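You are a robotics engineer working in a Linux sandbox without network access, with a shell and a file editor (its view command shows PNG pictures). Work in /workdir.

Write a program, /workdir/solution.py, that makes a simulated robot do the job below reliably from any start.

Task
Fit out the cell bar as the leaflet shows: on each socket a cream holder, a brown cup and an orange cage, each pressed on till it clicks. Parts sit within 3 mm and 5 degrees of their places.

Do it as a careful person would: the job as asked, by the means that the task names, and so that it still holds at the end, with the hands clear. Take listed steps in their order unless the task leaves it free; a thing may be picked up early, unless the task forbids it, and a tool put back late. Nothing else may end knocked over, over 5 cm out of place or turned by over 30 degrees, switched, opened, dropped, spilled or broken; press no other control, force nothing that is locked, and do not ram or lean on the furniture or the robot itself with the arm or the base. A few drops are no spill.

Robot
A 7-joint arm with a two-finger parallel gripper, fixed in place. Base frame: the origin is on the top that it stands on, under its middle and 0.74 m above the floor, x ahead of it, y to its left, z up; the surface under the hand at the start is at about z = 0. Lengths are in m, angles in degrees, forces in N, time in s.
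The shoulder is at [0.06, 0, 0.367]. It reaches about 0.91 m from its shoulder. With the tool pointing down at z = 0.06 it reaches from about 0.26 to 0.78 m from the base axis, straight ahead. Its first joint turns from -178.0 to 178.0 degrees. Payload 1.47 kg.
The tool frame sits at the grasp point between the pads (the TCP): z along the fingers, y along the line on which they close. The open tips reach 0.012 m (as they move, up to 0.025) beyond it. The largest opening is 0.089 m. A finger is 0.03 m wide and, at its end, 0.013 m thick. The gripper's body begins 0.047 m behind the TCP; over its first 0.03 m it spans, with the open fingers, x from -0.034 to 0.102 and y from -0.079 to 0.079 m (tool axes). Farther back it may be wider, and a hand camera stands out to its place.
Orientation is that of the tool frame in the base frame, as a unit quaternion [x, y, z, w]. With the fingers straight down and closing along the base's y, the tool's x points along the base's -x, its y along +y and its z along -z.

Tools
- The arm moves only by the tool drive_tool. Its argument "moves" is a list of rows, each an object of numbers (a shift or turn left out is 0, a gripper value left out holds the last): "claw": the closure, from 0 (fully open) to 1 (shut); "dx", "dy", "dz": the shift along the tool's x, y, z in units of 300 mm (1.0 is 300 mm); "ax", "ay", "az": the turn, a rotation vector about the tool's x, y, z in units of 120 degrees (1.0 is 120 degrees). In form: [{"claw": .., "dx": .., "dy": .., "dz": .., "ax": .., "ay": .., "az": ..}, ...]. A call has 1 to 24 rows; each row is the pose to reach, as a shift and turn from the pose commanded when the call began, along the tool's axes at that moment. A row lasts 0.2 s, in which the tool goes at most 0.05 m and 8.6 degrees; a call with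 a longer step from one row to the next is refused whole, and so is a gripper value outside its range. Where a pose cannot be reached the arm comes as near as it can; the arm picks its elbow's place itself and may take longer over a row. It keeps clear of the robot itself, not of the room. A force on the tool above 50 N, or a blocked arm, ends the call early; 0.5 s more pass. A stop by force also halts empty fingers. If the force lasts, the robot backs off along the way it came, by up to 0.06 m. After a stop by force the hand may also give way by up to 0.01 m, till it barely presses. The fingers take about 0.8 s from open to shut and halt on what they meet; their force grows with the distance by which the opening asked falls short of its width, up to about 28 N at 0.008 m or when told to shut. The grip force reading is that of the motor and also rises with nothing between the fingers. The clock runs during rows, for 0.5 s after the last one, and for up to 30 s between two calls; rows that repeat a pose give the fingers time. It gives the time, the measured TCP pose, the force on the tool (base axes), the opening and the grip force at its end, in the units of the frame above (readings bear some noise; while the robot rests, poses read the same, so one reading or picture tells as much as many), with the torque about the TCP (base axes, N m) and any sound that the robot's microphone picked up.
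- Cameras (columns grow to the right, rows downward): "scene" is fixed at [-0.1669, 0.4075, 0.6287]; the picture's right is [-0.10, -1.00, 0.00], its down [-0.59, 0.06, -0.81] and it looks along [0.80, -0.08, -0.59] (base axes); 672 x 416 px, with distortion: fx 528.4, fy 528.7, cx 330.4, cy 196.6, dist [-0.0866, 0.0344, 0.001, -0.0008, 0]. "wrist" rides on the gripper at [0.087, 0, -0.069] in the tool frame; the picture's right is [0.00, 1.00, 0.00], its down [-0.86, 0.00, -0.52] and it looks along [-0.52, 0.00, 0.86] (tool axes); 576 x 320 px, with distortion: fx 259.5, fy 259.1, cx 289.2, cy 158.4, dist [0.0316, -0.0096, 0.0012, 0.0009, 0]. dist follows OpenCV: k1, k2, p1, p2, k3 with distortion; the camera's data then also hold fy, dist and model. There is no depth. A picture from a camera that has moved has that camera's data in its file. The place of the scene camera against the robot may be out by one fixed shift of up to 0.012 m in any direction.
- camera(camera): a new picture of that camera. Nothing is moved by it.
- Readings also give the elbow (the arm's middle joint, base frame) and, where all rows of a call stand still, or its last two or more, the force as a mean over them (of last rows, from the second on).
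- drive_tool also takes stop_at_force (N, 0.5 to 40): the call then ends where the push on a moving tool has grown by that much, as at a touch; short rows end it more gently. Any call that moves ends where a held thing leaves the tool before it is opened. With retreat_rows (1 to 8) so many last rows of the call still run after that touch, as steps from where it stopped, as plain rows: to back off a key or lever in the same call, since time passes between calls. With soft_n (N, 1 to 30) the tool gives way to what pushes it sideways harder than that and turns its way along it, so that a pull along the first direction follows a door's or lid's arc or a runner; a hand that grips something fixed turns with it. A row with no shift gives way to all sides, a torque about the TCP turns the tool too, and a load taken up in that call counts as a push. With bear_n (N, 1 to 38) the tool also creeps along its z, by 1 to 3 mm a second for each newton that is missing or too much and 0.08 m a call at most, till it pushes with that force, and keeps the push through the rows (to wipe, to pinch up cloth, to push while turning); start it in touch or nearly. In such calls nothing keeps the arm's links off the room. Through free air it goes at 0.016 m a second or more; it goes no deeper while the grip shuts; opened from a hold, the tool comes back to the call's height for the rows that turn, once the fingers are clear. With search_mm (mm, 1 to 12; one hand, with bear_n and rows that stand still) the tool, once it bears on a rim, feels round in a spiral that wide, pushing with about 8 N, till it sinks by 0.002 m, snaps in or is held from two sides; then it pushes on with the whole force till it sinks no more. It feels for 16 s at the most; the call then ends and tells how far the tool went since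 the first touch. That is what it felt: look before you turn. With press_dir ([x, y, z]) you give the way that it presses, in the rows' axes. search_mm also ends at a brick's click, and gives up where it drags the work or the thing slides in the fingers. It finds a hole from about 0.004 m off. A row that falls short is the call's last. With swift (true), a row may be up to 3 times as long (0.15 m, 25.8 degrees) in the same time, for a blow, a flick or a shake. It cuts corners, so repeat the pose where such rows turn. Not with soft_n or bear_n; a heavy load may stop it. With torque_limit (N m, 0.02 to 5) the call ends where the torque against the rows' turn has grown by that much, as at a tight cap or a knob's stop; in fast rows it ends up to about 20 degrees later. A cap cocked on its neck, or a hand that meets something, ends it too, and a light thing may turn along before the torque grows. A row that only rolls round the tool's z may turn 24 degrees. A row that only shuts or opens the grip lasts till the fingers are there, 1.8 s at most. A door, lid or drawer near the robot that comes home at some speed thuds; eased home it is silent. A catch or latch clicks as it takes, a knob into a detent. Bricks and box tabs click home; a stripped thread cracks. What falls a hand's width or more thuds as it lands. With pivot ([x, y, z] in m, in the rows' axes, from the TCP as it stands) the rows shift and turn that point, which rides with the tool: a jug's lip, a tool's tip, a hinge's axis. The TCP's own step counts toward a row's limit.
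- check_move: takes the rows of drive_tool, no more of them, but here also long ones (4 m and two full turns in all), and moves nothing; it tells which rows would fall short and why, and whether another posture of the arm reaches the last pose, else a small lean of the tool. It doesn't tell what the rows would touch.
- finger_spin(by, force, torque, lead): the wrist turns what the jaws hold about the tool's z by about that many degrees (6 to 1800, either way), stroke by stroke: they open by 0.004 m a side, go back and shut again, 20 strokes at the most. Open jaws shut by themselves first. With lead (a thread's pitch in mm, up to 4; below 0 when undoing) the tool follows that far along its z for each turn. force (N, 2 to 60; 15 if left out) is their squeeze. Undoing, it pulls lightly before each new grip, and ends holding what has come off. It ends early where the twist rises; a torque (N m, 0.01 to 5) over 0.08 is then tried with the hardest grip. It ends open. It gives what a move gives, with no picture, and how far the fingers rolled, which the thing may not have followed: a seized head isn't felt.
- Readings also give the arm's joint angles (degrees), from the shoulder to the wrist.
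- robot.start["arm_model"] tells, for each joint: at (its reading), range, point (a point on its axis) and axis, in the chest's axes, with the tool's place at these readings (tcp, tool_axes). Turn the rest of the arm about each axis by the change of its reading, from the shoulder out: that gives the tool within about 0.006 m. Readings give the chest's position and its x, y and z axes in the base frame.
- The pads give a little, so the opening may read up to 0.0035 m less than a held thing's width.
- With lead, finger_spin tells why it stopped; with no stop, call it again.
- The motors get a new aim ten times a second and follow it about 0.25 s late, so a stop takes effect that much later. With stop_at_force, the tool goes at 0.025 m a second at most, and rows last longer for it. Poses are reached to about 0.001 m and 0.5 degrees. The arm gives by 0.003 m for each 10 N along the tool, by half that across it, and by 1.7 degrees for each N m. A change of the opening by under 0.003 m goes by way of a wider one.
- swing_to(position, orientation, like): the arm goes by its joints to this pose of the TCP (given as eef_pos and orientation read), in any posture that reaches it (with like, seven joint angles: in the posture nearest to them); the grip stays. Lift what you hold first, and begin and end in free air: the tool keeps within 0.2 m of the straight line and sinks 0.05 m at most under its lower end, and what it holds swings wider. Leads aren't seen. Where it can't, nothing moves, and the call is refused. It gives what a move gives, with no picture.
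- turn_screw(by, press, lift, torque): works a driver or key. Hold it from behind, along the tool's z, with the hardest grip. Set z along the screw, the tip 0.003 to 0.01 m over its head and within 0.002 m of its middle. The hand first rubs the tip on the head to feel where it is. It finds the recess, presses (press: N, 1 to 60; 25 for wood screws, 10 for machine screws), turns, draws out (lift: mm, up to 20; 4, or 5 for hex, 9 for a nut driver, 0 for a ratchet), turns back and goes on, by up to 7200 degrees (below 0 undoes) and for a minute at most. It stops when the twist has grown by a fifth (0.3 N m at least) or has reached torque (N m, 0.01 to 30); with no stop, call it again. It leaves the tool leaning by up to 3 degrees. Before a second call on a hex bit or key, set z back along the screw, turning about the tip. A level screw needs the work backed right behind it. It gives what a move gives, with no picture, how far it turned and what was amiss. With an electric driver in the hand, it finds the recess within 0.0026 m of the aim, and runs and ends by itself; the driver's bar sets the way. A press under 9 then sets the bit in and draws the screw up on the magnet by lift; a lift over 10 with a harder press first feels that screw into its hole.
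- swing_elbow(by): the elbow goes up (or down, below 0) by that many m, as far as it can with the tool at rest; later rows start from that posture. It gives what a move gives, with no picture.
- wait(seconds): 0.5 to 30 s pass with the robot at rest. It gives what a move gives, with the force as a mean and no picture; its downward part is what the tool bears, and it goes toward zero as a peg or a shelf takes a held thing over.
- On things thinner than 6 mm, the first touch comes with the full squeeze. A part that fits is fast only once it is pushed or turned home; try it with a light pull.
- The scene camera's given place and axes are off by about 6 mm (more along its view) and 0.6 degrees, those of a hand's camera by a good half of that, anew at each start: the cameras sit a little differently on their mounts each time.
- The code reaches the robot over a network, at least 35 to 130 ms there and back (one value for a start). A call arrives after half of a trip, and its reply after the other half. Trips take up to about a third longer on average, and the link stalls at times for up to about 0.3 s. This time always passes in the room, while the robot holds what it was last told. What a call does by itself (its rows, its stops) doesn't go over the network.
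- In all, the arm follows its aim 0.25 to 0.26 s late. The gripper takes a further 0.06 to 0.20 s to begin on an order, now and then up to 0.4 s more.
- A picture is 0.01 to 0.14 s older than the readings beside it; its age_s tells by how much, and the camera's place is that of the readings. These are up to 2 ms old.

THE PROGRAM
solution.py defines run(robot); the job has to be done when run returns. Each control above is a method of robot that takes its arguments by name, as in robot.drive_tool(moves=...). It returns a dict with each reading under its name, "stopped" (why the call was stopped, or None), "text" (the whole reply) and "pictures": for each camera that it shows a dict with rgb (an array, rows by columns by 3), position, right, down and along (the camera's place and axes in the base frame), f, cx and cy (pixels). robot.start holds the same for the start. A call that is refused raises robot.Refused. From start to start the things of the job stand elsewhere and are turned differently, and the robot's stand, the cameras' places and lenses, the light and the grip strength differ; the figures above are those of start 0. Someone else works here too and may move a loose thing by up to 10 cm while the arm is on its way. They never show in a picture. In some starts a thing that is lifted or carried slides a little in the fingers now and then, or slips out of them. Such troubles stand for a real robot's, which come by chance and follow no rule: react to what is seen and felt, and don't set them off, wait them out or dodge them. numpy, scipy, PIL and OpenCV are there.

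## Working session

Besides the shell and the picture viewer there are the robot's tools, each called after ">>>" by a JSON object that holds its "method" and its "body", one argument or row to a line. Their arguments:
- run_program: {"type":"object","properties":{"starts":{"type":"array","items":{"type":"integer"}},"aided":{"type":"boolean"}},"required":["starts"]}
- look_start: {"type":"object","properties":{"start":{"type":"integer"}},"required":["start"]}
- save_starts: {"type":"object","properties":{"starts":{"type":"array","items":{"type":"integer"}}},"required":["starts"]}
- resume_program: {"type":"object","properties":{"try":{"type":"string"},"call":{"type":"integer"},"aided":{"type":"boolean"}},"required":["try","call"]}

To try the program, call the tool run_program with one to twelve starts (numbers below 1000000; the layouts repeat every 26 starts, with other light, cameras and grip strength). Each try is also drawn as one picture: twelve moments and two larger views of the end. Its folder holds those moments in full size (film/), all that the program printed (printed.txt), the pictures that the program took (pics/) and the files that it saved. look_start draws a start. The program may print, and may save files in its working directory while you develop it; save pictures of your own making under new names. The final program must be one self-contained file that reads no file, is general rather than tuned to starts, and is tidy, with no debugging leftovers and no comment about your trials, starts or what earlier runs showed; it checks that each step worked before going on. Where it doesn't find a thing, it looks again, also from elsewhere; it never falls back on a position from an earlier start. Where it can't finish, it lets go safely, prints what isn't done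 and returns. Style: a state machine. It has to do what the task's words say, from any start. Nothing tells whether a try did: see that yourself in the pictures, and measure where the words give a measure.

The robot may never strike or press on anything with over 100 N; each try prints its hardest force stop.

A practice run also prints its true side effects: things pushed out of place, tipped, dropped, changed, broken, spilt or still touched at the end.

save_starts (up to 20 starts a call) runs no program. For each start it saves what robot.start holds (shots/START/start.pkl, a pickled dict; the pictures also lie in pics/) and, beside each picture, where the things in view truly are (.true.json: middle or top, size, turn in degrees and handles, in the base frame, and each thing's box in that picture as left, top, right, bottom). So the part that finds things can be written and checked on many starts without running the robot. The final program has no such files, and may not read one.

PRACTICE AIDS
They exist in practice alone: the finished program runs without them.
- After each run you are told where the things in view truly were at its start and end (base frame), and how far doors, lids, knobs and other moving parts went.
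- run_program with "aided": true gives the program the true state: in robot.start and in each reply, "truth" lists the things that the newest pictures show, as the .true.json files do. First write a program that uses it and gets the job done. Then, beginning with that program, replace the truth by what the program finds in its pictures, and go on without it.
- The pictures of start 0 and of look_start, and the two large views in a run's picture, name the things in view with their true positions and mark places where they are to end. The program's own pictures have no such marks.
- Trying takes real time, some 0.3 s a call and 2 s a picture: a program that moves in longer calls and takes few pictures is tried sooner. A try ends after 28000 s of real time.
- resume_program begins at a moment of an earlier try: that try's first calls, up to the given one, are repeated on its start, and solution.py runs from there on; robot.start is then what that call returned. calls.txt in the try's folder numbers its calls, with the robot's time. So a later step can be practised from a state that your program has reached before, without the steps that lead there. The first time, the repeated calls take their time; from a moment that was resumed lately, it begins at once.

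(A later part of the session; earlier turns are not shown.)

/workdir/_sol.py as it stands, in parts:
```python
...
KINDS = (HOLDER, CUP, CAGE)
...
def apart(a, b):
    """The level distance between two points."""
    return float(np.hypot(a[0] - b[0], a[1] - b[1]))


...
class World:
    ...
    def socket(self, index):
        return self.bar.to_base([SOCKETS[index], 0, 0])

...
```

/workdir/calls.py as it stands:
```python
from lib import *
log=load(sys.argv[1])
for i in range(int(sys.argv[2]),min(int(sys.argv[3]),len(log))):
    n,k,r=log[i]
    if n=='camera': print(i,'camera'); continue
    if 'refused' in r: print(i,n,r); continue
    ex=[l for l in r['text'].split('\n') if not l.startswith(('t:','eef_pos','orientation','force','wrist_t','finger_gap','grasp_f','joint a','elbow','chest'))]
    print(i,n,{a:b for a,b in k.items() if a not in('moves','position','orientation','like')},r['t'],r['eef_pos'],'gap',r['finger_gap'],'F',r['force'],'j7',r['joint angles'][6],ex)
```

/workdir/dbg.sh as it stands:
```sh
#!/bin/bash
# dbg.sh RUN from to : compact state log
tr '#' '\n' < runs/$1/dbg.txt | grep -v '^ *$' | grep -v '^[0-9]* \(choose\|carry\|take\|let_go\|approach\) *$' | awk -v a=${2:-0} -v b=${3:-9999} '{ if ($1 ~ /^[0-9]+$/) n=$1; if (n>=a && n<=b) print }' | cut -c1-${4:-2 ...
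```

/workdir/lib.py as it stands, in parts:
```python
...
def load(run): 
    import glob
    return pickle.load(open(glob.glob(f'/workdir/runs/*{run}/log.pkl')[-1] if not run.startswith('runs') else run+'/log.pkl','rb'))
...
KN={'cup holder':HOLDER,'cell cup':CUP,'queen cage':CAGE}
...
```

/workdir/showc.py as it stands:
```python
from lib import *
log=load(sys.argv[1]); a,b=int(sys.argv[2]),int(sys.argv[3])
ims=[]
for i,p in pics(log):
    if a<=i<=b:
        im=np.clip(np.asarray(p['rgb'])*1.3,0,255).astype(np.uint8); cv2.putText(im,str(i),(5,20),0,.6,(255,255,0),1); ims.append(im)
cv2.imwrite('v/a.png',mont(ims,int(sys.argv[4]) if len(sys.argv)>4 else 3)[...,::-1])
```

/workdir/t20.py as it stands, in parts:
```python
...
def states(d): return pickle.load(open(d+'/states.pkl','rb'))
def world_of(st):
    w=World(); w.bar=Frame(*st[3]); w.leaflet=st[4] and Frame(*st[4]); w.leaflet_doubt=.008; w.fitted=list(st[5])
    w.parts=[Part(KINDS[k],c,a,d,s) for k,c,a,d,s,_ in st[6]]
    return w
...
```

>>> {"method": "run_program", "body": {
  "starts": [0,1,2,3,4,5,7,8,10,13,14,18],
  "aided": true
}}

```text
start 0: the program ran to its end; ended at 766 s after 445 calls; force stops 0; side effects: none; picture: runs/029_start0/film.png
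truly, at the start (base frame, m): cup holder middle [0.545, 0.38, 0.008], turned -24.0 degrees; cell cup middle [0.585, 0.393, 0.008], turned 147.0 degrees; queen cage middle [0.468, 0.134, 0.034], turned 178.0 degrees; cup holder middle [0.549, 0.428, 0.008], turned -23.0 degrees; cell cup middle [0.586, 0.333, 0.008], turned -85.0 degrees; queen cage middle [0.639, 0.41, 0.034], turned 154.0 degrees; cup holder middle [0.708, 0.154, 0.008], turned 67.0 degrees; cell cup middle [0.37, 0.38, 0.008], turned -106.0 degrees; queen cage middle [0.709, 0.233, 0.034], turned -163.0 degrees; cup holder middle [0.412, 0.351, 0.008], turned 153.0 degrees; cell cup middle [0.337, 0.17, 0.008], turned 132.0 degrees; queen cage middle [0.402, 0.225, 0.034], turned -94.0 degrees; cup holder middle [0.31, 0.398, 0.008], turned -125.0 degrees; cell cup middle [0.468, 0.358, 0.008], turned 25.0 degrees; queen cage middle [0.38, 0.141, 0.034], turned -126.0 degrees
truly, at the end (base frame, m): queen cage middle [0.44, 0.275, 0.065], turned -113.0 degrees; queen cage middle [0.49, 0.275, 0.065], turned 164.0 degrees; queen cage middle [0.39, 0.275, 0.065], turned -143.0 degrees; queen cage middle [0.59, 0.275, 0.065], turned -53.0 degrees; queen cage middle [0.54, 0.275, 0.065], turned -116.0 degrees; cell bar leaflet middle [0.573, -0.059, 0.133], turned -172.0 degrees
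!! faults {(0, 2): 'mid', (1, 4): 'fly', (2, 4): 'fly'}
!! drop mid holder [0.514 0.336 0.1  ]
CARRY: the holder has slipped: the fingers are 0.2 mm apart
!! drop fly cup
CARRY: the cup has slipped: the fingers are 0.0 mm apart
!! drop fly cage
CARRY: the cage has slipped: the fingers are 0.0 mm apart
All five holders, cups and cages are on.
real 641 s cpu 52 s

start 1: the program ran to its end; ended at 817 s after 455 calls; force stops 0; side effects: none; picture: runs/029_start1/film.png
truly, at the start (base frame, m): cup holder middle [0.727, 0.408, 0.008], turned -29.0 degrees; cell cup middle [0.504, 0.346, 0.008], turned -90.0 degrees; queen cage middle [0.575, 0.421, 0.034], turned -47.0 degrees; cup holder middle [0.712, 0.223, 0.008], turned -45.0 degrees; cell cup middle [0.694, 0.358, 0.008], turned -71.0 degrees; queen cage middle [0.477, 0.176, 0.034], turned -67.0 degrees; cup holder middle [0.536, 0.195, 0.008], turned 75.0 degrees; cell cup middle [0.552, 0.362, 0.008], turned 153.0 degrees; queen cage middle [0.776, 0.253, 0.034], turned 101.0 degrees; cup holder middle [0.625, 0.203, 0.008], turned -37.0 degrees; cell cup middle [0.514, 0.379, 0.008], turned 39.0 degrees; queen cage middle [0.347, 0.165, 0.034], turned 172.0 degrees; cell cup middle [0.418, 0.39, 0.008], turned 80.0 degrees; queen cage middle [0.358, 0.409, 0.034], turned -47.0 degrees; cell bar leaflet middle [0.401, -0.032, 0.133], turned -166.0 degrees
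truly, at the end (base frame, m): queen cage middle [0.59, 0.275, 0.065], turned 127.0 degrees; queen cage middle [0.44, 0.275, 0.065], turned 4.0 degrees; queen cage middle [0.54, 0.275, 0.065], turned 151.0 degrees; queen cage middle [0.39, 0.275, 0.065], turned -178.0 degrees; queen cage middle [0.49, 0.275, 0.065], turned -68.0 degrees; cell bar leaflet middle [0.401, -0.032, 0.133], turned -166.0 degrees
!! faults {(0, 4): 'fly', (1, 4): 'fly', (2, 1): 'mid'}
!! drop fly holder
CARRY: the holder has slipped: the fingers are 0.0 mm apart
!! drop fly cup
CARRY: the cup has slipped: the fingers are 0.0 mm apart
!! drop mid cage [0.491 0.301 0.156]
CARRY: the cage has slipped: the fingers are 0.3 mm apart
All five holders, cups and cages are on.
real 653 s cpu 57 s

start 2: the program ran to its end; ended at 764 s after 460 calls; force stops 0; side effects: none; picture: runs/029_start2/film.png
truly, at the start (base frame, m): cup holder middle [0.4, -0.165, 0.008], turned 106.0 degrees; cell cup middle [0.542, -0.171, 0.008], turned 106.0 degrees; queen cage middle [0.566, 0.072, 0.034], turned 57.0 degrees; cup holder middle [0.544, -0.11, 0.008], turned -92.0 degrees; cell cup middle [0.461, 0.071, 0.008], turned 21.0 degrees; queen cage middle [0.383, -0.078, 0.034], turned 127.0 degrees; cup holder middle [0.274, 0.097, 0.008], turned 162.0 degrees; cell cup middle [0.27, 0.049, 0.008], turned 110.0 degrees; queen cage middle [0.458, -0.168, 0.034], turned 171.0 degrees; cup holder middle [0.352, -0.166, 0.008], turned -96.0 degrees; queen cage middle [0.388, 0.068, 0.034], turned 132.0 degrees; cup holder middle [0.332, 0.102, 0.008], turned 99.0 degrees; cell cup middle [0.193, 0.11, 0.008], turned -166.0 degrees; queen cage middle [0.29, -0.188, 0.034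], turned 171.0 degrees; cell bar leaflet middle [0.411, -0.333, 0.133], turned -180.0 degrees
truly, at the end (base frame, m): queen cage middle [0.24, -0.025, 0.065], turned 107.0 degrees; queen cage middle [0.39, -0.025, 0.065], turned 57.0 degrees; cup holder middle [0.44, -0.025, 0.044], turned 142.0 degrees; queen cage middle [0.34, -0.025, 0.065], turned -176.0 degrees; cell cup middle [0.44, -0.025, 0.054], turned 2.0 degrees; queen cage middle [0.29, -0.025, 0.065], turned 122.0 degrees; queen cage middle [0.593, -0.214, 0.013], turned 111.0 degrees; cell bar leaflet middle [0.411, -0.333, 0.133], turned -180.0 degrees
!! faults {(0, 2): 'above', (1, 2): 'fly', (2, 3): 'fly'}
!! drop above holder [ 0.34  -0.025  0.092]
CARRY: the holder has slipped: the fingers are 0.0 mm apart
!! drop fly cup
CARRY: the cup has slipped: the fingers are 0.3 mm apart
!! drop fly cage
CARRY: the cage has slipped: the fingers are 0.0 mm apart
CHOOSE: there is no way to take a cage
CHOOSE: there is no way to take a cage
CHOOSE: there is no way to take a cage
CHOOSE: there is no way to take a cage
CHOOSE: there is no way to take a cage
CHOOSE: there is no way to take a cage
CHOOSE: there is no way to take a cage
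CHOOSE: there is no way to take a cage
CHOOSE: there is no way to take a cage
Not done: cage 5
real 637 s cpu 64 s

start 3: the program ran to its end; ended at 830 s after 476 calls; force stops 0; side effects: none; picture: runs/029_start3/film.png
truly, at the start (base frame, m): cup holder middle [0.38, -0.66, 0.008], turned -177.0 degrees; cell cup middle [0.135, -0.462, 0.008], turned -3.0 degrees; queen cage middle [0.097, -0.665, 0.034], turned -62.0 degrees; cup holder middle [0.335, -0.625, 0.008], turned -132.0 degrees; cell cup middle [0.239, -0.186, 0.008], turned -106.0 degrees; queen cage middle [0.317, -0.359, 0.034], turned 66.0 degrees; cup holder middle [0.347, -0.539, 0.008], turned -141.0 degrees; cell cup middle [0.263, -0.711, 0.008], turned 151.0 degrees; queen cage middle [0.201, -0.211, 0.034], turned -93.0 degrees; cup holder middle [0.36, -0.49, 0.008], turned -154.0 degrees; cell cup middle [0.098, -0.489, 0.008], turned -171.0 degrees; queen cage middle [0.071, -0.403, 0.034], turned 80.0 degrees; cup holder middle [0.095, -0.194, 0.008], turned 89.0 degrees; cell cup middle [0.31, -0.434, 0.008], turned -139.0 degrees; queen cage middle [0.389, -0.348, 0.034], turned -32.0 degrees; cell bar leaflet middle [-0.103, -0.406, 0.133], turned 89.0 degrees
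truly, at the end (base frame, m): queen cage middle [0.225, -0.44, 0.065], turned -43.0 degrees; queen cage middle [0.225, -0.34, 0.065], turned 56.0 degrees; queen cage middle [0.225, -0.49, 0.065], turned -54.0 degrees; queen cage middle [0.225, -0.54, 0.065], turned 91.0 degrees; queen cage middle [0.225, -0.39, 0.065], turned 17.0 degrees; cell bar leaflet middle [-0.126, -0.405, 0.133], turned 94.0 degrees
!! faults {(0, 1): 'above', (1, 4): 'above', (2, 3): 'fly'}
!! drop above holder [ 0.225 -0.391  0.092]
CARRY: the holder has slipped: the fingers are 0.0 mm apart
TAKE: the fingers closed to 0.0 mm, which does not fit the holder
!! drop above cup [ 0.224 -0.541  0.092]
CARRY: the cup has slipped: the fingers are 0.2 mm apart
PRESS: the cup did not click
!! drop fly cage
CARRY: the cage has slipped: the fingers are 0.0 mm apart
All five holders, cups and cages are on.
real 688 s cpu 59 s

start 4: the program ran to its end; ended at 765 s after 459 calls; force stops 0; side effects: none; picture: runs/029_start4/film.png
truly, at the start (base frame, m): cup holder middle [0.734, 0.254, 0.008], turned 170.0 degrees; cell cup middle [0.681, 0.326, 0.008], turned 153.0 degrees; queen cage middle [0.649, 0.369, 0.034], turned -97.0 degrees; cup holder middle [0.323, 0.211, 0.008], turned 130.0 degrees; cell cup middle [0.578, 0.113, 0.008], turned -76.0 degrees; queen cage middle [0.249, 0.183, 0.034], turned 63.0 degrees; cup holder middle [0.66, 0.162, 0.008], turned 159.0 degrees; cell cup middle [0.603, 0.349, 0.008], turned 171.0 degrees; queen cage middle [0.43, 0.186, 0.034], turned -122.0 degrees; cup holder middle [0.428, 0.36, 0.008], turned -105.0 degrees; cell cup middle [0.446, 0.109, 0.008], turned 80.0 degrees; queen cage middle [0.518, 0.19, 0.034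], turned 94.0 degrees; cup holder middle [0.319, 0.365, 0.008], turned 5.0 degrees; cell cup middle [0.474, 0.204, 0.008], turned 75.0 degrees; queen cage middle [0.566, 0.182, 0.034], turned 162.0 degrees; cell bar leaflet middle [0.552, -0.064, 0.133], turned -171.0 degrees
truly, at the end (base frame, m): queen cage middle [0.39, 0.275, 0.065], turned -94.0 degrees; queen cage middle [0.54, 0.275, 0.065], turned 47.0 degrees; queen cage middle [0.44, 0.275, 0.065], turned -82.0 degrees; queen cage middle [0.49, 0.275, 0.065], turned 104.0 degrees; queen cage middle [0.59, 0.275, 0.065], turned -113.0 degrees; cell bar leaflet middle [0.552, -0.064, 0.133], turned -171.0 degrees
!! faults {(0, 0): 'mid', (1, 0): 'above', (2, 3): 'fly'}
!! drop mid holder [0.353 0.295 0.098]
CARRY: the holder has slipped: the fingers are 0.2 mm apart
TAKE: the fingers closed to 0.0 mm, which does not fit the holder
!! drop above cup [0.39  0.275 0.091]
CARRY: the cup has slipped: the fingers are 0.1 mm apart
!! drop fly cage
CARRY: the cage has slipped: the fingers are 0.1 mm apart
All five holders, cups and cages are on.
real 635 s cpu 54 s

start 5: the program ran to its end; ended at 820 s after 479 calls; force stops 0; side effects: none; picture: runs/029_start5/film.png
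truly, at the start (base frame, m): cup holder middle [0.253, 0.145, 0.008], turned 28.0 degrees; cell cup middle [0.566, 0.137, 0.008], turned 17.0 degrees; queen cage middle [0.167, -0.045, 0.034], turned 30.0 degrees; cup holder middle [0.447, -0.06, 0.008], turned -159.0 degrees; cell cup middle [0.527, 0.199, 0.008], turned -176.0 degrees; queen cage middle [0.374, 0.001, 0.034], turned 87.0 degrees; cup holder middle [0.441, 0.157, 0.008], turned -178.0 degrees; cell cup middle [0.617, -0.003, 0.008], turned 119.0 degrees; queen cage middle [0.307, -0.026, 0.034], turned -47.0 degrees; cup holder middle [0.48, -0.002, 0.008], turned -146.0 degrees; cell cup middle [0.551, 0.003, 0.008], turned 103.0 degrees; queen cage middle [0.174, 0.016, 0.034], turned 78.0 degrees; cup holder middle [0.449, 0.208, 0.008], turned 68.0 degrees; cell cup middle [0.38, 0.142, 0.008], turned -152.0 degrees; queen cage middle [0.307, 0.143, 0.034], turned -80.0 degrees; cell bar leaflet middle [0.392, -0.248, 0.133], turned 170.0 degrees
truly, at the end (base frame, m): queen cage middle [0.49, 0.075, 0.065], turned 40.0 degrees; queen cage middle [0.29, 0.075, 0.065], turned 177.0 degrees; queen cage middle [0.39, 0.075, 0.065], turned -36.0 degrees; queen cage middle [0.44, 0.075, 0.065], turned 88.0 degrees; queen cage middle [0.34, 0.075, 0.065], turned -89.0 degrees; cell bar leaflet middle [0.392, -0.248, 0.133], turned 170.0 degrees
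!! faults {(0, 3): 'mid', (1, 2): 'above', (2, 4): 'above'}
!! drop mid holder [0.444 0.035 0.099]
CARRY: the holder has slipped: the fingers are 0.0 mm apart
TAKE: the fingers closed to 0.0 mm, which does not fit the holder
!! drop above cup [0.389 0.074 0.092]
CARRY: the cup has slipped: the fingers are 0.2 mm apart
!! drop above cage [0.489 0.075 0.149]
CARRY: the cage has slipped: the fingers are 0.0 mm apart
All five holders, cups and cages are on.
real 708 s cpu 66 s

start 7: the program ran to its end; ended at 855 s after 499 calls; force stops 0; side effects: none; picture: runs/029_start7/film.png
truly, at the start (base frame, m): cup holder middle [0.629, 0.089, 0.008], turned -30.0 degrees; cell cup middle [0.431, -0.054, 0.008], turned -35.0 degrees; queen cage middle [0.445, 0.17, 0.034], turned -166.0 degrees; cup holder middle [0.595, 0.215, 0.008], turned -54.0 degrees; cell cup middle [0.669, 0.092, 0.008], turned -100.0 degrees; queen cage middle [0.372, -0.01, 0.034], turned -177.0 degrees; cup holder middle [0.477, 0.228, 0.008], turned -175.0 degrees; cell cup middle [0.589, 0.169, 0.008], turned 86.0 degrees; queen cage middle [0.473, -0.028, 0.034], turned -122.0 degrees; cup holder middle [0.175, 0.252, 0.008], turned 149.0 degrees; cell cup middle [0.304, 0.205, 0.008], turned -118.0 degrees; queen cage middle [0.565, -0.079, 0.034], turned -105.0 degrees; cup holder middle [0.535, 0.154, 0.008], turned -173.0 degrees; cell cup middle [0.16, 0.036, 0.008], turned 10.0 degrees; queen cage middle [0.358, -0.063, 0.034], turned 159.0 degrees; cell bar leaflet middle [0.442, -0.266, 0.133], turned -166.0 degrees
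truly, at the end (base frame, m): queen cage middle [0.34, 0.075, 0.065], turned -115.0 degrees; queen cage middle [0.44, 0.075, 0.065], turned -164.0 degrees; queen cage middle [0.49, 0.075, 0.065], turned 120.0 degrees; queen cage middle [0.29, 0.075, 0.065], turned 25.0 degrees; queen cage middle [0.39, 0.075, 0.065], turned -180.0 degrees; cell bar leaflet middle [0.442, -0.266, 0.133], turned -166.0 degrees
!! faults {(0, 1): 'fly', (1, 0): 'mid', (2, 1): 'mid'}
!! drop fly holder
CARRY: the holder has slipped: the fingers are 0.0 mm apart
!! drop mid cup [0.437 0.076 0.096]
CARRY: the cup has slipped: the fingers are 0.0 mm apart
!! drop mid cage [0.392 0.032 0.154]
CARRY: the cage has slipped: the fingers are 0.0 mm apart
All five holders, cups and cages are on.
real 729 s cpu 61 s

start 8: the program ran to its end; ended at 893 s after 530 calls; force stops 0; side effects: none; picture: runs/029_start8/film.png
truly, at the start (base frame, m): cup holder middle [0.368, 0.198, 0.008], turned 51.0 degrees; cell cup middle [0.386, 0.436, 0.008], turned 78.0 degrees; queen cage middle [0.617, 0.411, 0.034], turned -124.0 degrees; cup holder middle [0.324, 0.2, 0.008], turned -53.0 degrees; cell cup middle [0.215, 0.432, 0.008], turned 168.0 degrees; queen cage middle [0.303, 0.405, 0.034], turned 146.0 degrees; cup holder middle [0.466, 0.188, 0.008], turned 34.0 degrees; cell cup middle [0.587, 0.268, 0.008], turned 26.0 degrees; queen cage middle [0.484, 0.356, 0.034], turned -66.0 degrees; cup holder middle [0.432, 0.108, 0.008], turned 123.0 degrees; cell cup middle [0.353, 0.369, 0.008], turned -122.0 degrees; queen cage middle [0.317, 0.112, 0.034], turned -17.0 degrees; cup holder middle [0.264, 0.205, 0.008], turned 33.0 degrees; cell cup middle [0.492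, 0.088, 0.008], turned 91.0 degrees; queen cage middle [0.548, 0.132, 0.034], turned 59.0 degrees; cell bar leaflet middle [0.397, -0.056, 0.133], turned 176.0 degrees
truly, at the end (base frame, m): queen cage middle [0.44, 0.275, 0.065], turned -124.0 degrees; queen cage middle [0.34, 0.275, 0.065], turned -174.0 degrees; cell cup middle [0.537, 0.234, 0.006], turned 79.0 degrees; queen cage middle [0.29, 0.275, 0.065], turned -57.0 degrees; queen cage middle [0.49, 0.275, 0.065], turned -5.0 degrees; queen cage middle [0.39, 0.275, 0.065], turned 80.0 degrees; cell bar leaflet middle [0.397, -0.056, 0.133], turned 176.0 degrees
!! faults {(0, 2): 'fly', (1, 1): 'fly', (2, 2): 'above'}
!! drop fly holder
CARRY: the holder has slipped: the fingers are 0.3 mm apart
!! drop fly cup
CARRY: the cup has slipped: the fingers are 0.1 mm apart
!! drop above cage [0.389 0.275 0.148]
CARRY: the cage has slipped: the fingers are 0.1 mm apart
PUSH_HOME: cage 3 does not go home
All five holders, cups and cages are on.
real 732 s cpu 58 s

start 10: the program ran to its end; ended at 749 s after 431 calls; force stops 0; side effects: none; picture: runs/029_start10/film.png
truly, at the start (base frame, m): cup holder middle [0.315, 0.177, 0.008], turned -26.0 degrees; cell cup middle [0.403, 0.182, 0.008], turned -18.0 degrees; queen cage middle [0.466, 0.165, 0.034], turned 147.0 degrees; cup holder middle [0.421, -0.022, 0.008], turned -163.0 degrees; cell cup middle [0.328, -0.067, 0.008], turned 94.0 degrees; queen cage middle [0.586, 0.224, 0.034], turned -32.0 degrees; cup holder middle [0.437, -0.066, 0.008], turned 53.0 degrees; cell cup middle [0.55, -0.002, 0.008], turned -146.0 degrees; queen cage middle [0.661, 0.063, 0.034], turned 105.0 degrees; cup holder middle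 [0.365, 0.195, 0.008], turned 72.0 degrees; cell cup middle [0.602, -0.055, 0.008], turned 87.0 degrees; queen cage middle [0.368, -0.109, 0.034], turned -12.0 degrees; cup holder middle [0.606, 0.166, 0.008], turned -140.0 degrees; cell cup middle [0.473, 0.028, 0.008], turned -25.0 degrees; queen cage middle [0.3, -0.013, 0.034], turned 131.0 degrees; cell bar leaflet middle [0.338, -0.255, 0.133], turned -180.0 degrees
truly, at the end (base frame, m): queen cage middle [0.44, 0.075, 0.065], turned 147.0 degrees; queen cage middle [0.39, 0.075, 0.065], turned 29.0 degrees; queen cage middle [0.34, 0.075, 0.065], turned 115.0 degrees; queen cage middle [0.49, 0.075, 0.065], turned 9.0 degrees; queen cage middle [0.54, 0.075, 0.065], turned 94.0 degrees; cell bar leaflet middle [0.338, -0.255, 0.133], turned -180.0 degrees
!! faults {(0, 1): 'fly', (1, 0): 'fly', (2, 4): 'mid'}
!! drop fly holder
CARRY: the holder has slipped: the fingers are 0.0 mm apart
!! drop fly cup
CARRY: the cup has slipped: the fingers are 0.2 mm apart
PRESS: the cup did not click
!! drop mid cage [0.451 0.039 0.154]
CARRY: the cage has slipped: the fingers are 0.0 mm apart
All five holders, cups and cages are on.
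real 620 s cpu 51 s

start 13: the program ran to its end; ended at 956 s after 569 calls; force stops 0; side effects: none; picture: runs/029_start13/film.png
truly, at the start (base frame, m): cup holder middle [0.651, 0.031, 0.008], turned 173.0 degrees; cell cup middle [0.693, 0.032, 0.008], turned -148.0 degrees; queen cage middle [0.303, -0.078, 0.034], turned -61.0 degrees; cup holder middle [0.692, 0.144, 0.008], turned -1.0 degrees; cell cup middle [0.35, 0.081, 0.008], turned 162.0 degrees; queen cage middle [0.417, -0.094, 0.034], turned 97.0 degrees; cup holder middle [0.382, 0.127, 0.008], turned -12.0 degrees; cell cup middle [0.428, 0.169, 0.008], turned 108.0 degrees; queen cage middle [0.515, 0.076, 0.034], turned -46.0 degrees; cup holder middle [0.289, 0.149, 0.008], turned 33.0 degrees; cell cup middle [0.202, -0.001, 0.008], turned 20.0 degrees; queen cage middle [0.639, -0.04, 0.034], turned 54.0 degrees; cup holder middle [0.421, 0.102, 0.008], turned -75.0 degrees; cell cup middle [0.353, -0.139, 0.008], turned -82.0 degrees; queen cage middle [0.208, 0.115, 0.034], turned 80.0 degrees
truly, at the end (base frame, m): queen cage middle [0.44, 0.025, 0.065], turned -42.0 degrees; queen cage middle [0.54, 0.025, 0.065], turned -97.0 degrees; queen cage middle [0.34, 0.025, 0.065], turned -45.0 degrees; queen cage middle [0.39, 0.025, 0.065], turned 104.0 degrees; queen cage middle [0.49, 0.025, 0.065], turned 51.0 degrees; cell bar leaflet middle [0.474, -0.278, 0.133], turned -179.0 degrees
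!! faults {(0, 4): 'fly', (1, 3): 'fly', (2, 0): 'fly'}
!! drop fly holder
CARRY: the holder has slipped: the fingers are 0.2 mm apart
CARRY: a swing was stopped: the held thing left the tool; the commanded pose is now the measured one
!! drop fly cup
CARRY: the cup has slipped: the fingers are 0.0 mm apart
!! drop fly cage
CARRY: the cage has slipped: the fingers are 0.0 mm apart
All five holders, cups and cages are on.
real 783 s cpu 66 s

start 14: the program ran to its end; ended at 914 s after 508 calls; force stops 0; side effects: none; picture: runs/029_start14/film.png
truly, at the start (base frame, m): cup holder middle [0.687, 0.163, 0.008], turned -154.0 degrees; cell cup middle [0.583, -0.006, 0.008], turned 119.0 degrees; queen cage middle [0.593, 0.041, 0.034], turned 2.0 degrees; cup holder middle [0.309, 0.192, 0.008], turned 22.0 degrees; cell cup middle [0.417, -0.038, 0.008], turned 158.0 degrees; queen cage middle [0.223, 0.003, 0.034], turned -115.0 degrees; cup holder middle [0.468, 0.24, 0.008], turned -46.0 degrees; cell cup middle [0.277, 0.015, 0.008], turned 141.0 degrees; queen cage middle [0.52, 0.075, 0.034], turned -20.0 degrees; cup holder middle [0.478, 0.197, 0.008], turned -2.0 degrees; cell cup middle [0.375, 0.229, 0.008], turned 142.0 degrees; queen cage middle [0.393, 0.017, 0.034], turned -63.0 degrees; cup holder middle [0.583, 0.196, 0.008], turned -108.0 degrees; cell cup middle [0.538, 0.233, 0.008], turned -87.0 degrees; queen cage middle [0.447, 0.003, 0.034], turned 95.0 degrees; cell bar leaflet middle [0.442, -0.2, 0.133], turned 170.0 degrees
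truly, at the end (base frame, m): queen cage middle [0.39, 0.125, 0.065], turned 92.0 degrees; queen cage middle [0.54, 0.125, 0.065], turned 34.0 degrees; queen cage middle [0.34, 0.125, 0.065], turned 1.0 degrees; queen cage middle [0.49, 0.125, 0.065], turned -44.0 degrees; queen cage middle [0.44, 0.125, 0.065], turned 115.0 degrees; cell bar leaflet middle [0.442, -0.2, 0.133], turned 170.0 degrees
!! faults {(0, 0): 'above', (1, 1): 'fly', (2, 4): 'fly'}
!! drop above holder [0.34  0.124 0.092]
CARRY: the holder has slipped: the fingers are 0.0 mm apart
!! drop fly cup
CARRY: the cup has slipped: the fingers are 0.1 mm apart
PRESS: the cup did not click
!! drop fly cage
CARRY: the cage has slipped: the fingers are 0.1 mm apart
All five holders, cups and cages are on.
real 720 s cpu 56 s

start 18: the program ran to its end; ended at 1217 s after 714 calls; force stops 0; side effects: none; picture: runs/029_start18/film.png
truly, at the start (base frame, m): cup holder middle [0.603, -0.177, 0.008], turned 44.0 degrees; cell cup middle [0.625, 0.109, 0.008], turned -131.0 degrees; queen cage middle [0.211, -0.04, 0.034], turned -145.0 degrees; cup holder middle [0.465, 0.114, 0.008], turned 139.0 degrees; cell cup middle [0.696, 0.082, 0.008], turned 52.0 degrees; queen cage middle [0.654, -0.066, 0.034], turned 41.0 degrees; cup holder middle [0.404, 0.081, 0.008], turned 140.0 degrees; cell cup middle [0.541, 0.107, 0.008], turned -37.0 degrees; queen cage middle [0.263, -0.133, 0.034], turned -145.0 degrees; cup holder middle [0.419, -0.169, 0.008], turned -166.0 degrees; cell cup middle [0.454, -0.192, 0.008], turned 158.0 degrees; queen cage middle [0.346, -0.185, 0.034], turned -56.0 degrees; cup holder middle [0.422, 0.146, 0.008], turned -137.0 degrees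; cell cup middle [0.201, 0.102, 0.008], turned -132.0 degrees; queen cage middle [0.257, 0.05, 0.034], turned -161.0 degrees; cell bar leaflet middle [0.409, -0.355, 0.133], turned -175.0 degrees
truly, at the end (base frame, m): queen cage middle [0.49, -0.025, 0.065], turned -135.0 degrees; queen cage middle [0.34, -0.025, 0.065], turned 45.0 degrees; queen cage middle [0.39, -0.025, 0.065], turned -115.0 degrees; queen cage middle [0.54, -0.025, 0.065], turned -157.0 degrees; queen cage middle [0.44, -0.025, 0.065], turned -180.0 degrees; cell bar leaflet middle [0.409, -0.355, 0.133], turned -175.0 degrees
!! faults {(0, 1): 'fly', (1, 4): 'above', (2, 0): 'fly'}
!! drop fly holder
CARRY: the holder has slipped: the fingers are 0.0 mm apart
!! drop above cup [ 0.539 -0.026  0.092]
CARRY: the cup has slipped: the fingers are 0.1 mm apart
!! drop fly cage
CARRY: the cage has slipped: the fingers are 0.0 mm apart
All five holders, cups and cages are on.
real 928 s cpu 77 s
```

```bash
cd /workdir; ./dbg.sh 029_start8 330 999 | cut -c1-200; echo; ./dbg.sh 029_start2 330 380 | cut -c1-200; python - <<'EOF'
import sys; sys.path.insert(0,'/workdir')
from t20 import *
import collections
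log=load('runs/029_start3'); last=None
for i,(n,k,r) in enumerate(log):
    for t in r.get('truth') or []:
        if 'leaflet' in t['name'] and (t['centre'],t['yaw'])!=last: last=(t['centre'],t['yaw']); print(i,n,last,t['size'])
C=collections.Counter()
for d in sorted(glob.glob('runs/029_*')):
    log=load(d); S=states(d)
    for st,nx in zip(S,S[1:]):
        if st[1]=='inspect' and len(set(st[5]))==1:
            w=world_of(st); kind=KINDS[st[5][0]-1]; seen={}
            for i in range(st[0],nx[0]):
                for t in log[i][2].get('truth') or []:
                    if KN.get(t['name']) is kind:
                        k=int(np.argmin([apart(t['centre'],w.socket(j)) for j in range(5)]))
                        if apart(t['centre'],w.socket(k))<.01: seen[k]=t
            for k,t in seen.items(): C[kind.name,'extra' if k%2==0 else 'plain',t['tilt'],t['centre'][2]]+=1
for k in sorted(C): print(k,C[k])
EOF
```

```text
342 press miss [0.3 0.2 0.1]  
  cage(0.302,0.406,0.034 up) -> 3 tilt 0/0 x 0.000 cost 0.3  
358 press miss [-0.  0. -0.]  
  cage(0.317,0.112,0.034 up) -> 2 tilt 0/0 x 0.000 cost 0.0  
!! drop above cage [0.389 0.275 0.148]
CARRY: the cage has slipped: the fingers are 0.1 mm apart
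376 recover  
379 inspect  
384 push_home PUSH_HOME: cage 3 does not go home
391 recover  
393 search +cage(0.387,0.217,0.013 ly95?) 
398 study -cage(0.387,0.217,0.013 ly95?) 
407 search  
411 search  
415 search +cage(0.383,0.224,0.013 ly-80?) 
419 study +cage(0.390,0.222,0.013 ly91) -cage(0.383,0.224,0.013 ly-80?) 
  cage(0.548,0.132,0.034 up) -> 2 tilt 0/0 x 0.000 cost 0.2  
437 press miss [-0.1 -0.3 -0.1]  
  cage(0.616,0.412,0.034 up) -> 1 tilt 0/0 x 0.000 cost 0.0  
454 press miss [ 0.3 -0.4  0. ]  
  cage(0.390,0.222,0.013 ly91) -> None tilt 0/0 x -0.005 cost 2.6  
467 put_down 
474 study +cage(0.397,0.149,0.013 ly-50) -cage(0.399,0.147,0.013 ly130?) 
  cage(0.397,0.149,0.013 ly-50) -> None tilt -18/66 x -0.012 cost 1.0  
492 put_down 
499 study +cage(0.433,0.119,0.034 up) -cage(0.431,0.116,0.034 up?) 
  cage(0.433,0.119,0.034 up) -> 0 tilt 0/0 x 0.000 cost 0.1  
519 press miss [-0.4  0.1 -0.2]  
525 inspect  
530 park  All five holders, cups and cages are on.

335 recover  
337 inspect  
342 search  
346 search  
350 search  
350 search +cage(0.609,-0.206,0.013 ly-160?) 
354 study +cage(0.593,-0.212,0.013 ly-159) -cage(0.609,-0.206,0.013 ly-160?) 
  cage(0.383,-0.077,0.034 up) -> 3 tilt 0/0 x 0.000 cost 0.4  
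371 press miss [ 0.8 -0.6 -0.1]  
377 choose CHOOSE: there is no way to take a cage
377 recover  
379 study +cage(0.593,-0.213,0.013 ly-159) -cage(0.593,-0.212,0.013 ly-159?) 
0 start ([-0.103, -0.406, 0.133], 89.0) [0.42, 0.193, 0.265]
438 drive_tool ([-0.12, -0.405, 0.133], 93.0) [0.42, 0.193, 0.265]
439 drive_tool ([-0.122, -0.405, 0.133], 93.0) [0.42, 0.193, 0.265]
440 drive_tool ([-0.126, -0.405, 0.133], 94.0) [0.42, 0.193, 0.265]
('cage', 'extra', 0, 0.065) 33
('cage', 'plain', 0, 0.065) 22
('cup', 'extra', 0, 0.054) 39
('cup', 'extra', 1, 0.054) 3
('cup', 'plain', 0, 0.054) 23
('cup', 'plain', 1, 0.054) 5
('holder', 'extra', 0, 0.044) 29
('holder', 'extra', 1, 0.044) 12
('holder', 'extra', 2, 0.044) 3
('holder', 'extra', 3, 0.044) 1
('holder', 'plain', 0, 0.044) 6
('holder', 'plain', 0, 0.045) 1
('holder', 'plain', 1, 0.044) 10
('holder', 'plain', 1, 0.045) 4
('holder', 'plain', 2, 0.044) 4
('holder', 'plain', 2, 0.045) 3
('holder', 'plain', 4, 0.044) 1
('holder', 'plain', 5, 0.045) 1
```

```bash
cd /workdir && python - <<'EOF'
import sys; sys.path.insert(0,'/workdir')
from t20 import *
log=load('runs/029_start8'); last=None
for i in range(372,400):
    n,k,r=log[i]
    T=sorted((t['name'][-4:],t['centre'],t['tilt']) for t in r.get('truth') or [] if ('cup' in t['name'] and 'holder' not in t['name'] and (abs(t['centre'][1]-.275)>.002 or t['centre'][2]!=.054)) or ('cage' in t['name'] and abs(t['centre'][0]-.39)<.03))
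    print(i,n,r.get('eef_pos'),r.get('force'),r.get('heard'),(r.get('stopped') or '')[:40],T if T!=last else ''); last=T
EOF
./dbg.sh 029_start3 400 450; python calls.py 029_start3 432 443 | cut -c1-200;  python showc.py 029_start8 379 397 3
```

```text
372 drive_tool [0.3501, 0.175, 0.1812] [-0.4, 0.5, 0.7] None  []
373 swing_to [0.3892, 0.275, 0.1833] [-0.5, 0.5, 0.6] None  [('cage', [0.39, 0.275, 0.149], 0)]
374 drive_tool [0.3898, 0.2752, 0.183] [-0.2, 0.3, -0.3] None  [('cage', [0.389, 0.261, 0.077], 27)]
375 drive_tool [0.3897, 0.2754, 0.183] [0.1, -0.3, 0.5] None  
376 wait [0.3897, 0.2754, 0.183] [0.4, -0.7, 0.8] None  
377 drive_tool [0.3904, 0.2755, 0.1854] [-0.3, -0.6, 0.0] None  
378 drive_tool [0.3907, 0.2757, 0.1837] [0.1, 0.3, 0.2] None  
379 swing_to [0.3902, 0.2838, 0.2098] [-0.4, 0.2, 0.8] None  
380 drive_tool [0.3899, 0.2837, 0.2095] [-0.7, 0.0, -0.5] None  
381 camera None None None  
382 swing_to [0.3892, 0.2674, 0.2101] [0.0, 0.0, 0.2] None  
383 camera None None None  
384 drive_tool [0.3891, 0.2675, 0.21] [0.3, -0.5, 1.3] None  
385 swing_to [0.3899, 0.2758, 0.1833] [0.2, -0.4, -0.6] None  
386 drive_tool [0.389, 0.2748, 0.1606] [0.5, 0.4, -0.1] None  
387 drive_tool [0.3886, 0.2762, 0.1577] [0.3, -1.1, 0.3] None  
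388 drive_tool [0.3902, 0.2752, 0.1577] [-0.9, -0.1, -0.5] None  
389 drive_tool [0.39, 0.2747, 0.0773] [-0.2, 0.9, -0.4] pop  [(' cup', [0.39, 0.198, 0.014], 155), ('cage', [0.389, 0.218, 0.024], 110)]
390 drive_tool [0.3883, 0.2757, 0.1831] [0.0, -0.2, -1.2] None  
391 wait [0.3883, 0.2757, 0.1829] [-0.5, -0.4, 0.1] None  
392 drive_tool [0.3893, 0.2759, 0.1848] [-0.3, -0.3, -0.8] None  
393 swing_to [0.3882, 0.2714, 0.1801] [-0.3, 0.8, 0.0] None  
394 drive_tool [0.3883, 0.2713, 0.179] [-0.8, 0.4, 0.6] None  
395 camera None None None  
396 swing_to [0.3856, 0.2767, 0.179] [0.6, 0.8, 0.0] None  
397 camera None None None  
398 swing_to [0.3777, 0.1847, 0.1104] [-0.2, 0.9, 0.6] None  
399 camera None None None  
401 inspect +cage(0.057,-0.447,0.034 up?) 
406 study +cage(0.035,-0.447,0.013 ly-3) -cage(0.057,-0.447,0.034 up?) 
  cage(0.201,-0.212,0.034 up) -> 1 tilt 0/0 x 0.000 cost 0.9  
423 press miss [ 0.1  0.8 -0. ]  
  cage(0.035,-0.447,0.013 ly-3) -> None tilt -18/66 x -0.012 cost 0.9  
438 put_down 
444 study +cage(0.093,-0.447,0.034 up) -cage(0.094,-0.451,0.034 up?) 
  cage(0.093,-0.447,0.034 up) -> 0 tilt 0/0 x 0.000 cost 0.3  
432 drive_tool {} 754.9 [0.0535, -0.4479, 0.0305] gap 0.0403 F [0.2, 0.4, -0.3] j7 -50.8 ["joints allow a turn about the tool's z of: [290.0, -140.0]"]
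433 drive_tool {} 755.9 [0.0529, -0.4472, 0.0291] gap 0.0403 F [0.6, -0.8, -0.1] j7 -50.7 ["joints allow a turn about the tool's z of: [290.0, -140.0]"]
434 drive_tool {} 757.0 [0.0529, -0.4472, 0.029] gap 0.0267 F [0.2, -1.1, -0.9] j7 -50.7 ['mean force: [-0.26, -0.1, 0.24]', "joints allow a turn about the tool's z of: [290.0, -140.0]"]
435 drive_tool {} 759.0 [0.0907, -0.4504, 0.1424] gap 0.0267 F [0.2, -0.3, 0.8] j7 -56.6 ["joints allow a turn about the tool's z of: [290.0, -130.0]"]
436 swing_to {} 760.9 [0.1195, -0.4806, 0.1603] gap 0.0267 F [0.3, -1.0, 1.2] j7 -37.8 []
437 swing_to {} 763.2 [0.0895, -0.4384, 0.1695] gap 0.0267 F [0.0, -0.1, -0.3] j7 -9.6 []
438 drive_tool {'stop_at_force': 6} 768.0 [0.0909, -0.4384, 0.0655] gap 0.0267 F [0.2, 0.6, 0.2] j7 -14.4 ["joints allow a turn about the tool's z of: [150.0, -170.0]", 'the forearm leant on something
439 drive_tool {} 769.0 [0.0893, -0.4385, 0.0626] gap 0.0267 F [0.4, 0.4, -1.1] j7 -14.3 ["joints allow a turn about the tool's z of: [150.0, -170.0]", 'the forearm leant on something, up to 5 N']
440 drive_tool {'stop_at_force': 2} 772.1 [0.0895, -0.4379, 0.054] gap 0.0267 F [0.2, 0.3, 0.9] j7 -14.6 ["joints allow a turn about the tool's z of: [150.0, -170.0]", 'the forearm leant on something,
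441 drive_tool {} 773.2 [0.0895, -0.4379, 0.0539] gap 0.0396 F [0.0, -0.1, -0.3] j7 -14.6 ['mean force: [-0.23, 0.03, 0.35]', "joints allow a turn about the tool's z of: [150.0, -170.0]"]
442 drive_tool {} 775.2 [0.0903, -0.4383, 0.1696] gap 0.0396 F [0.1, -0.4, 0.2] j7 -8.4 ["joints allow a turn about the tool's z of: [270.0, -190.0]"]
```

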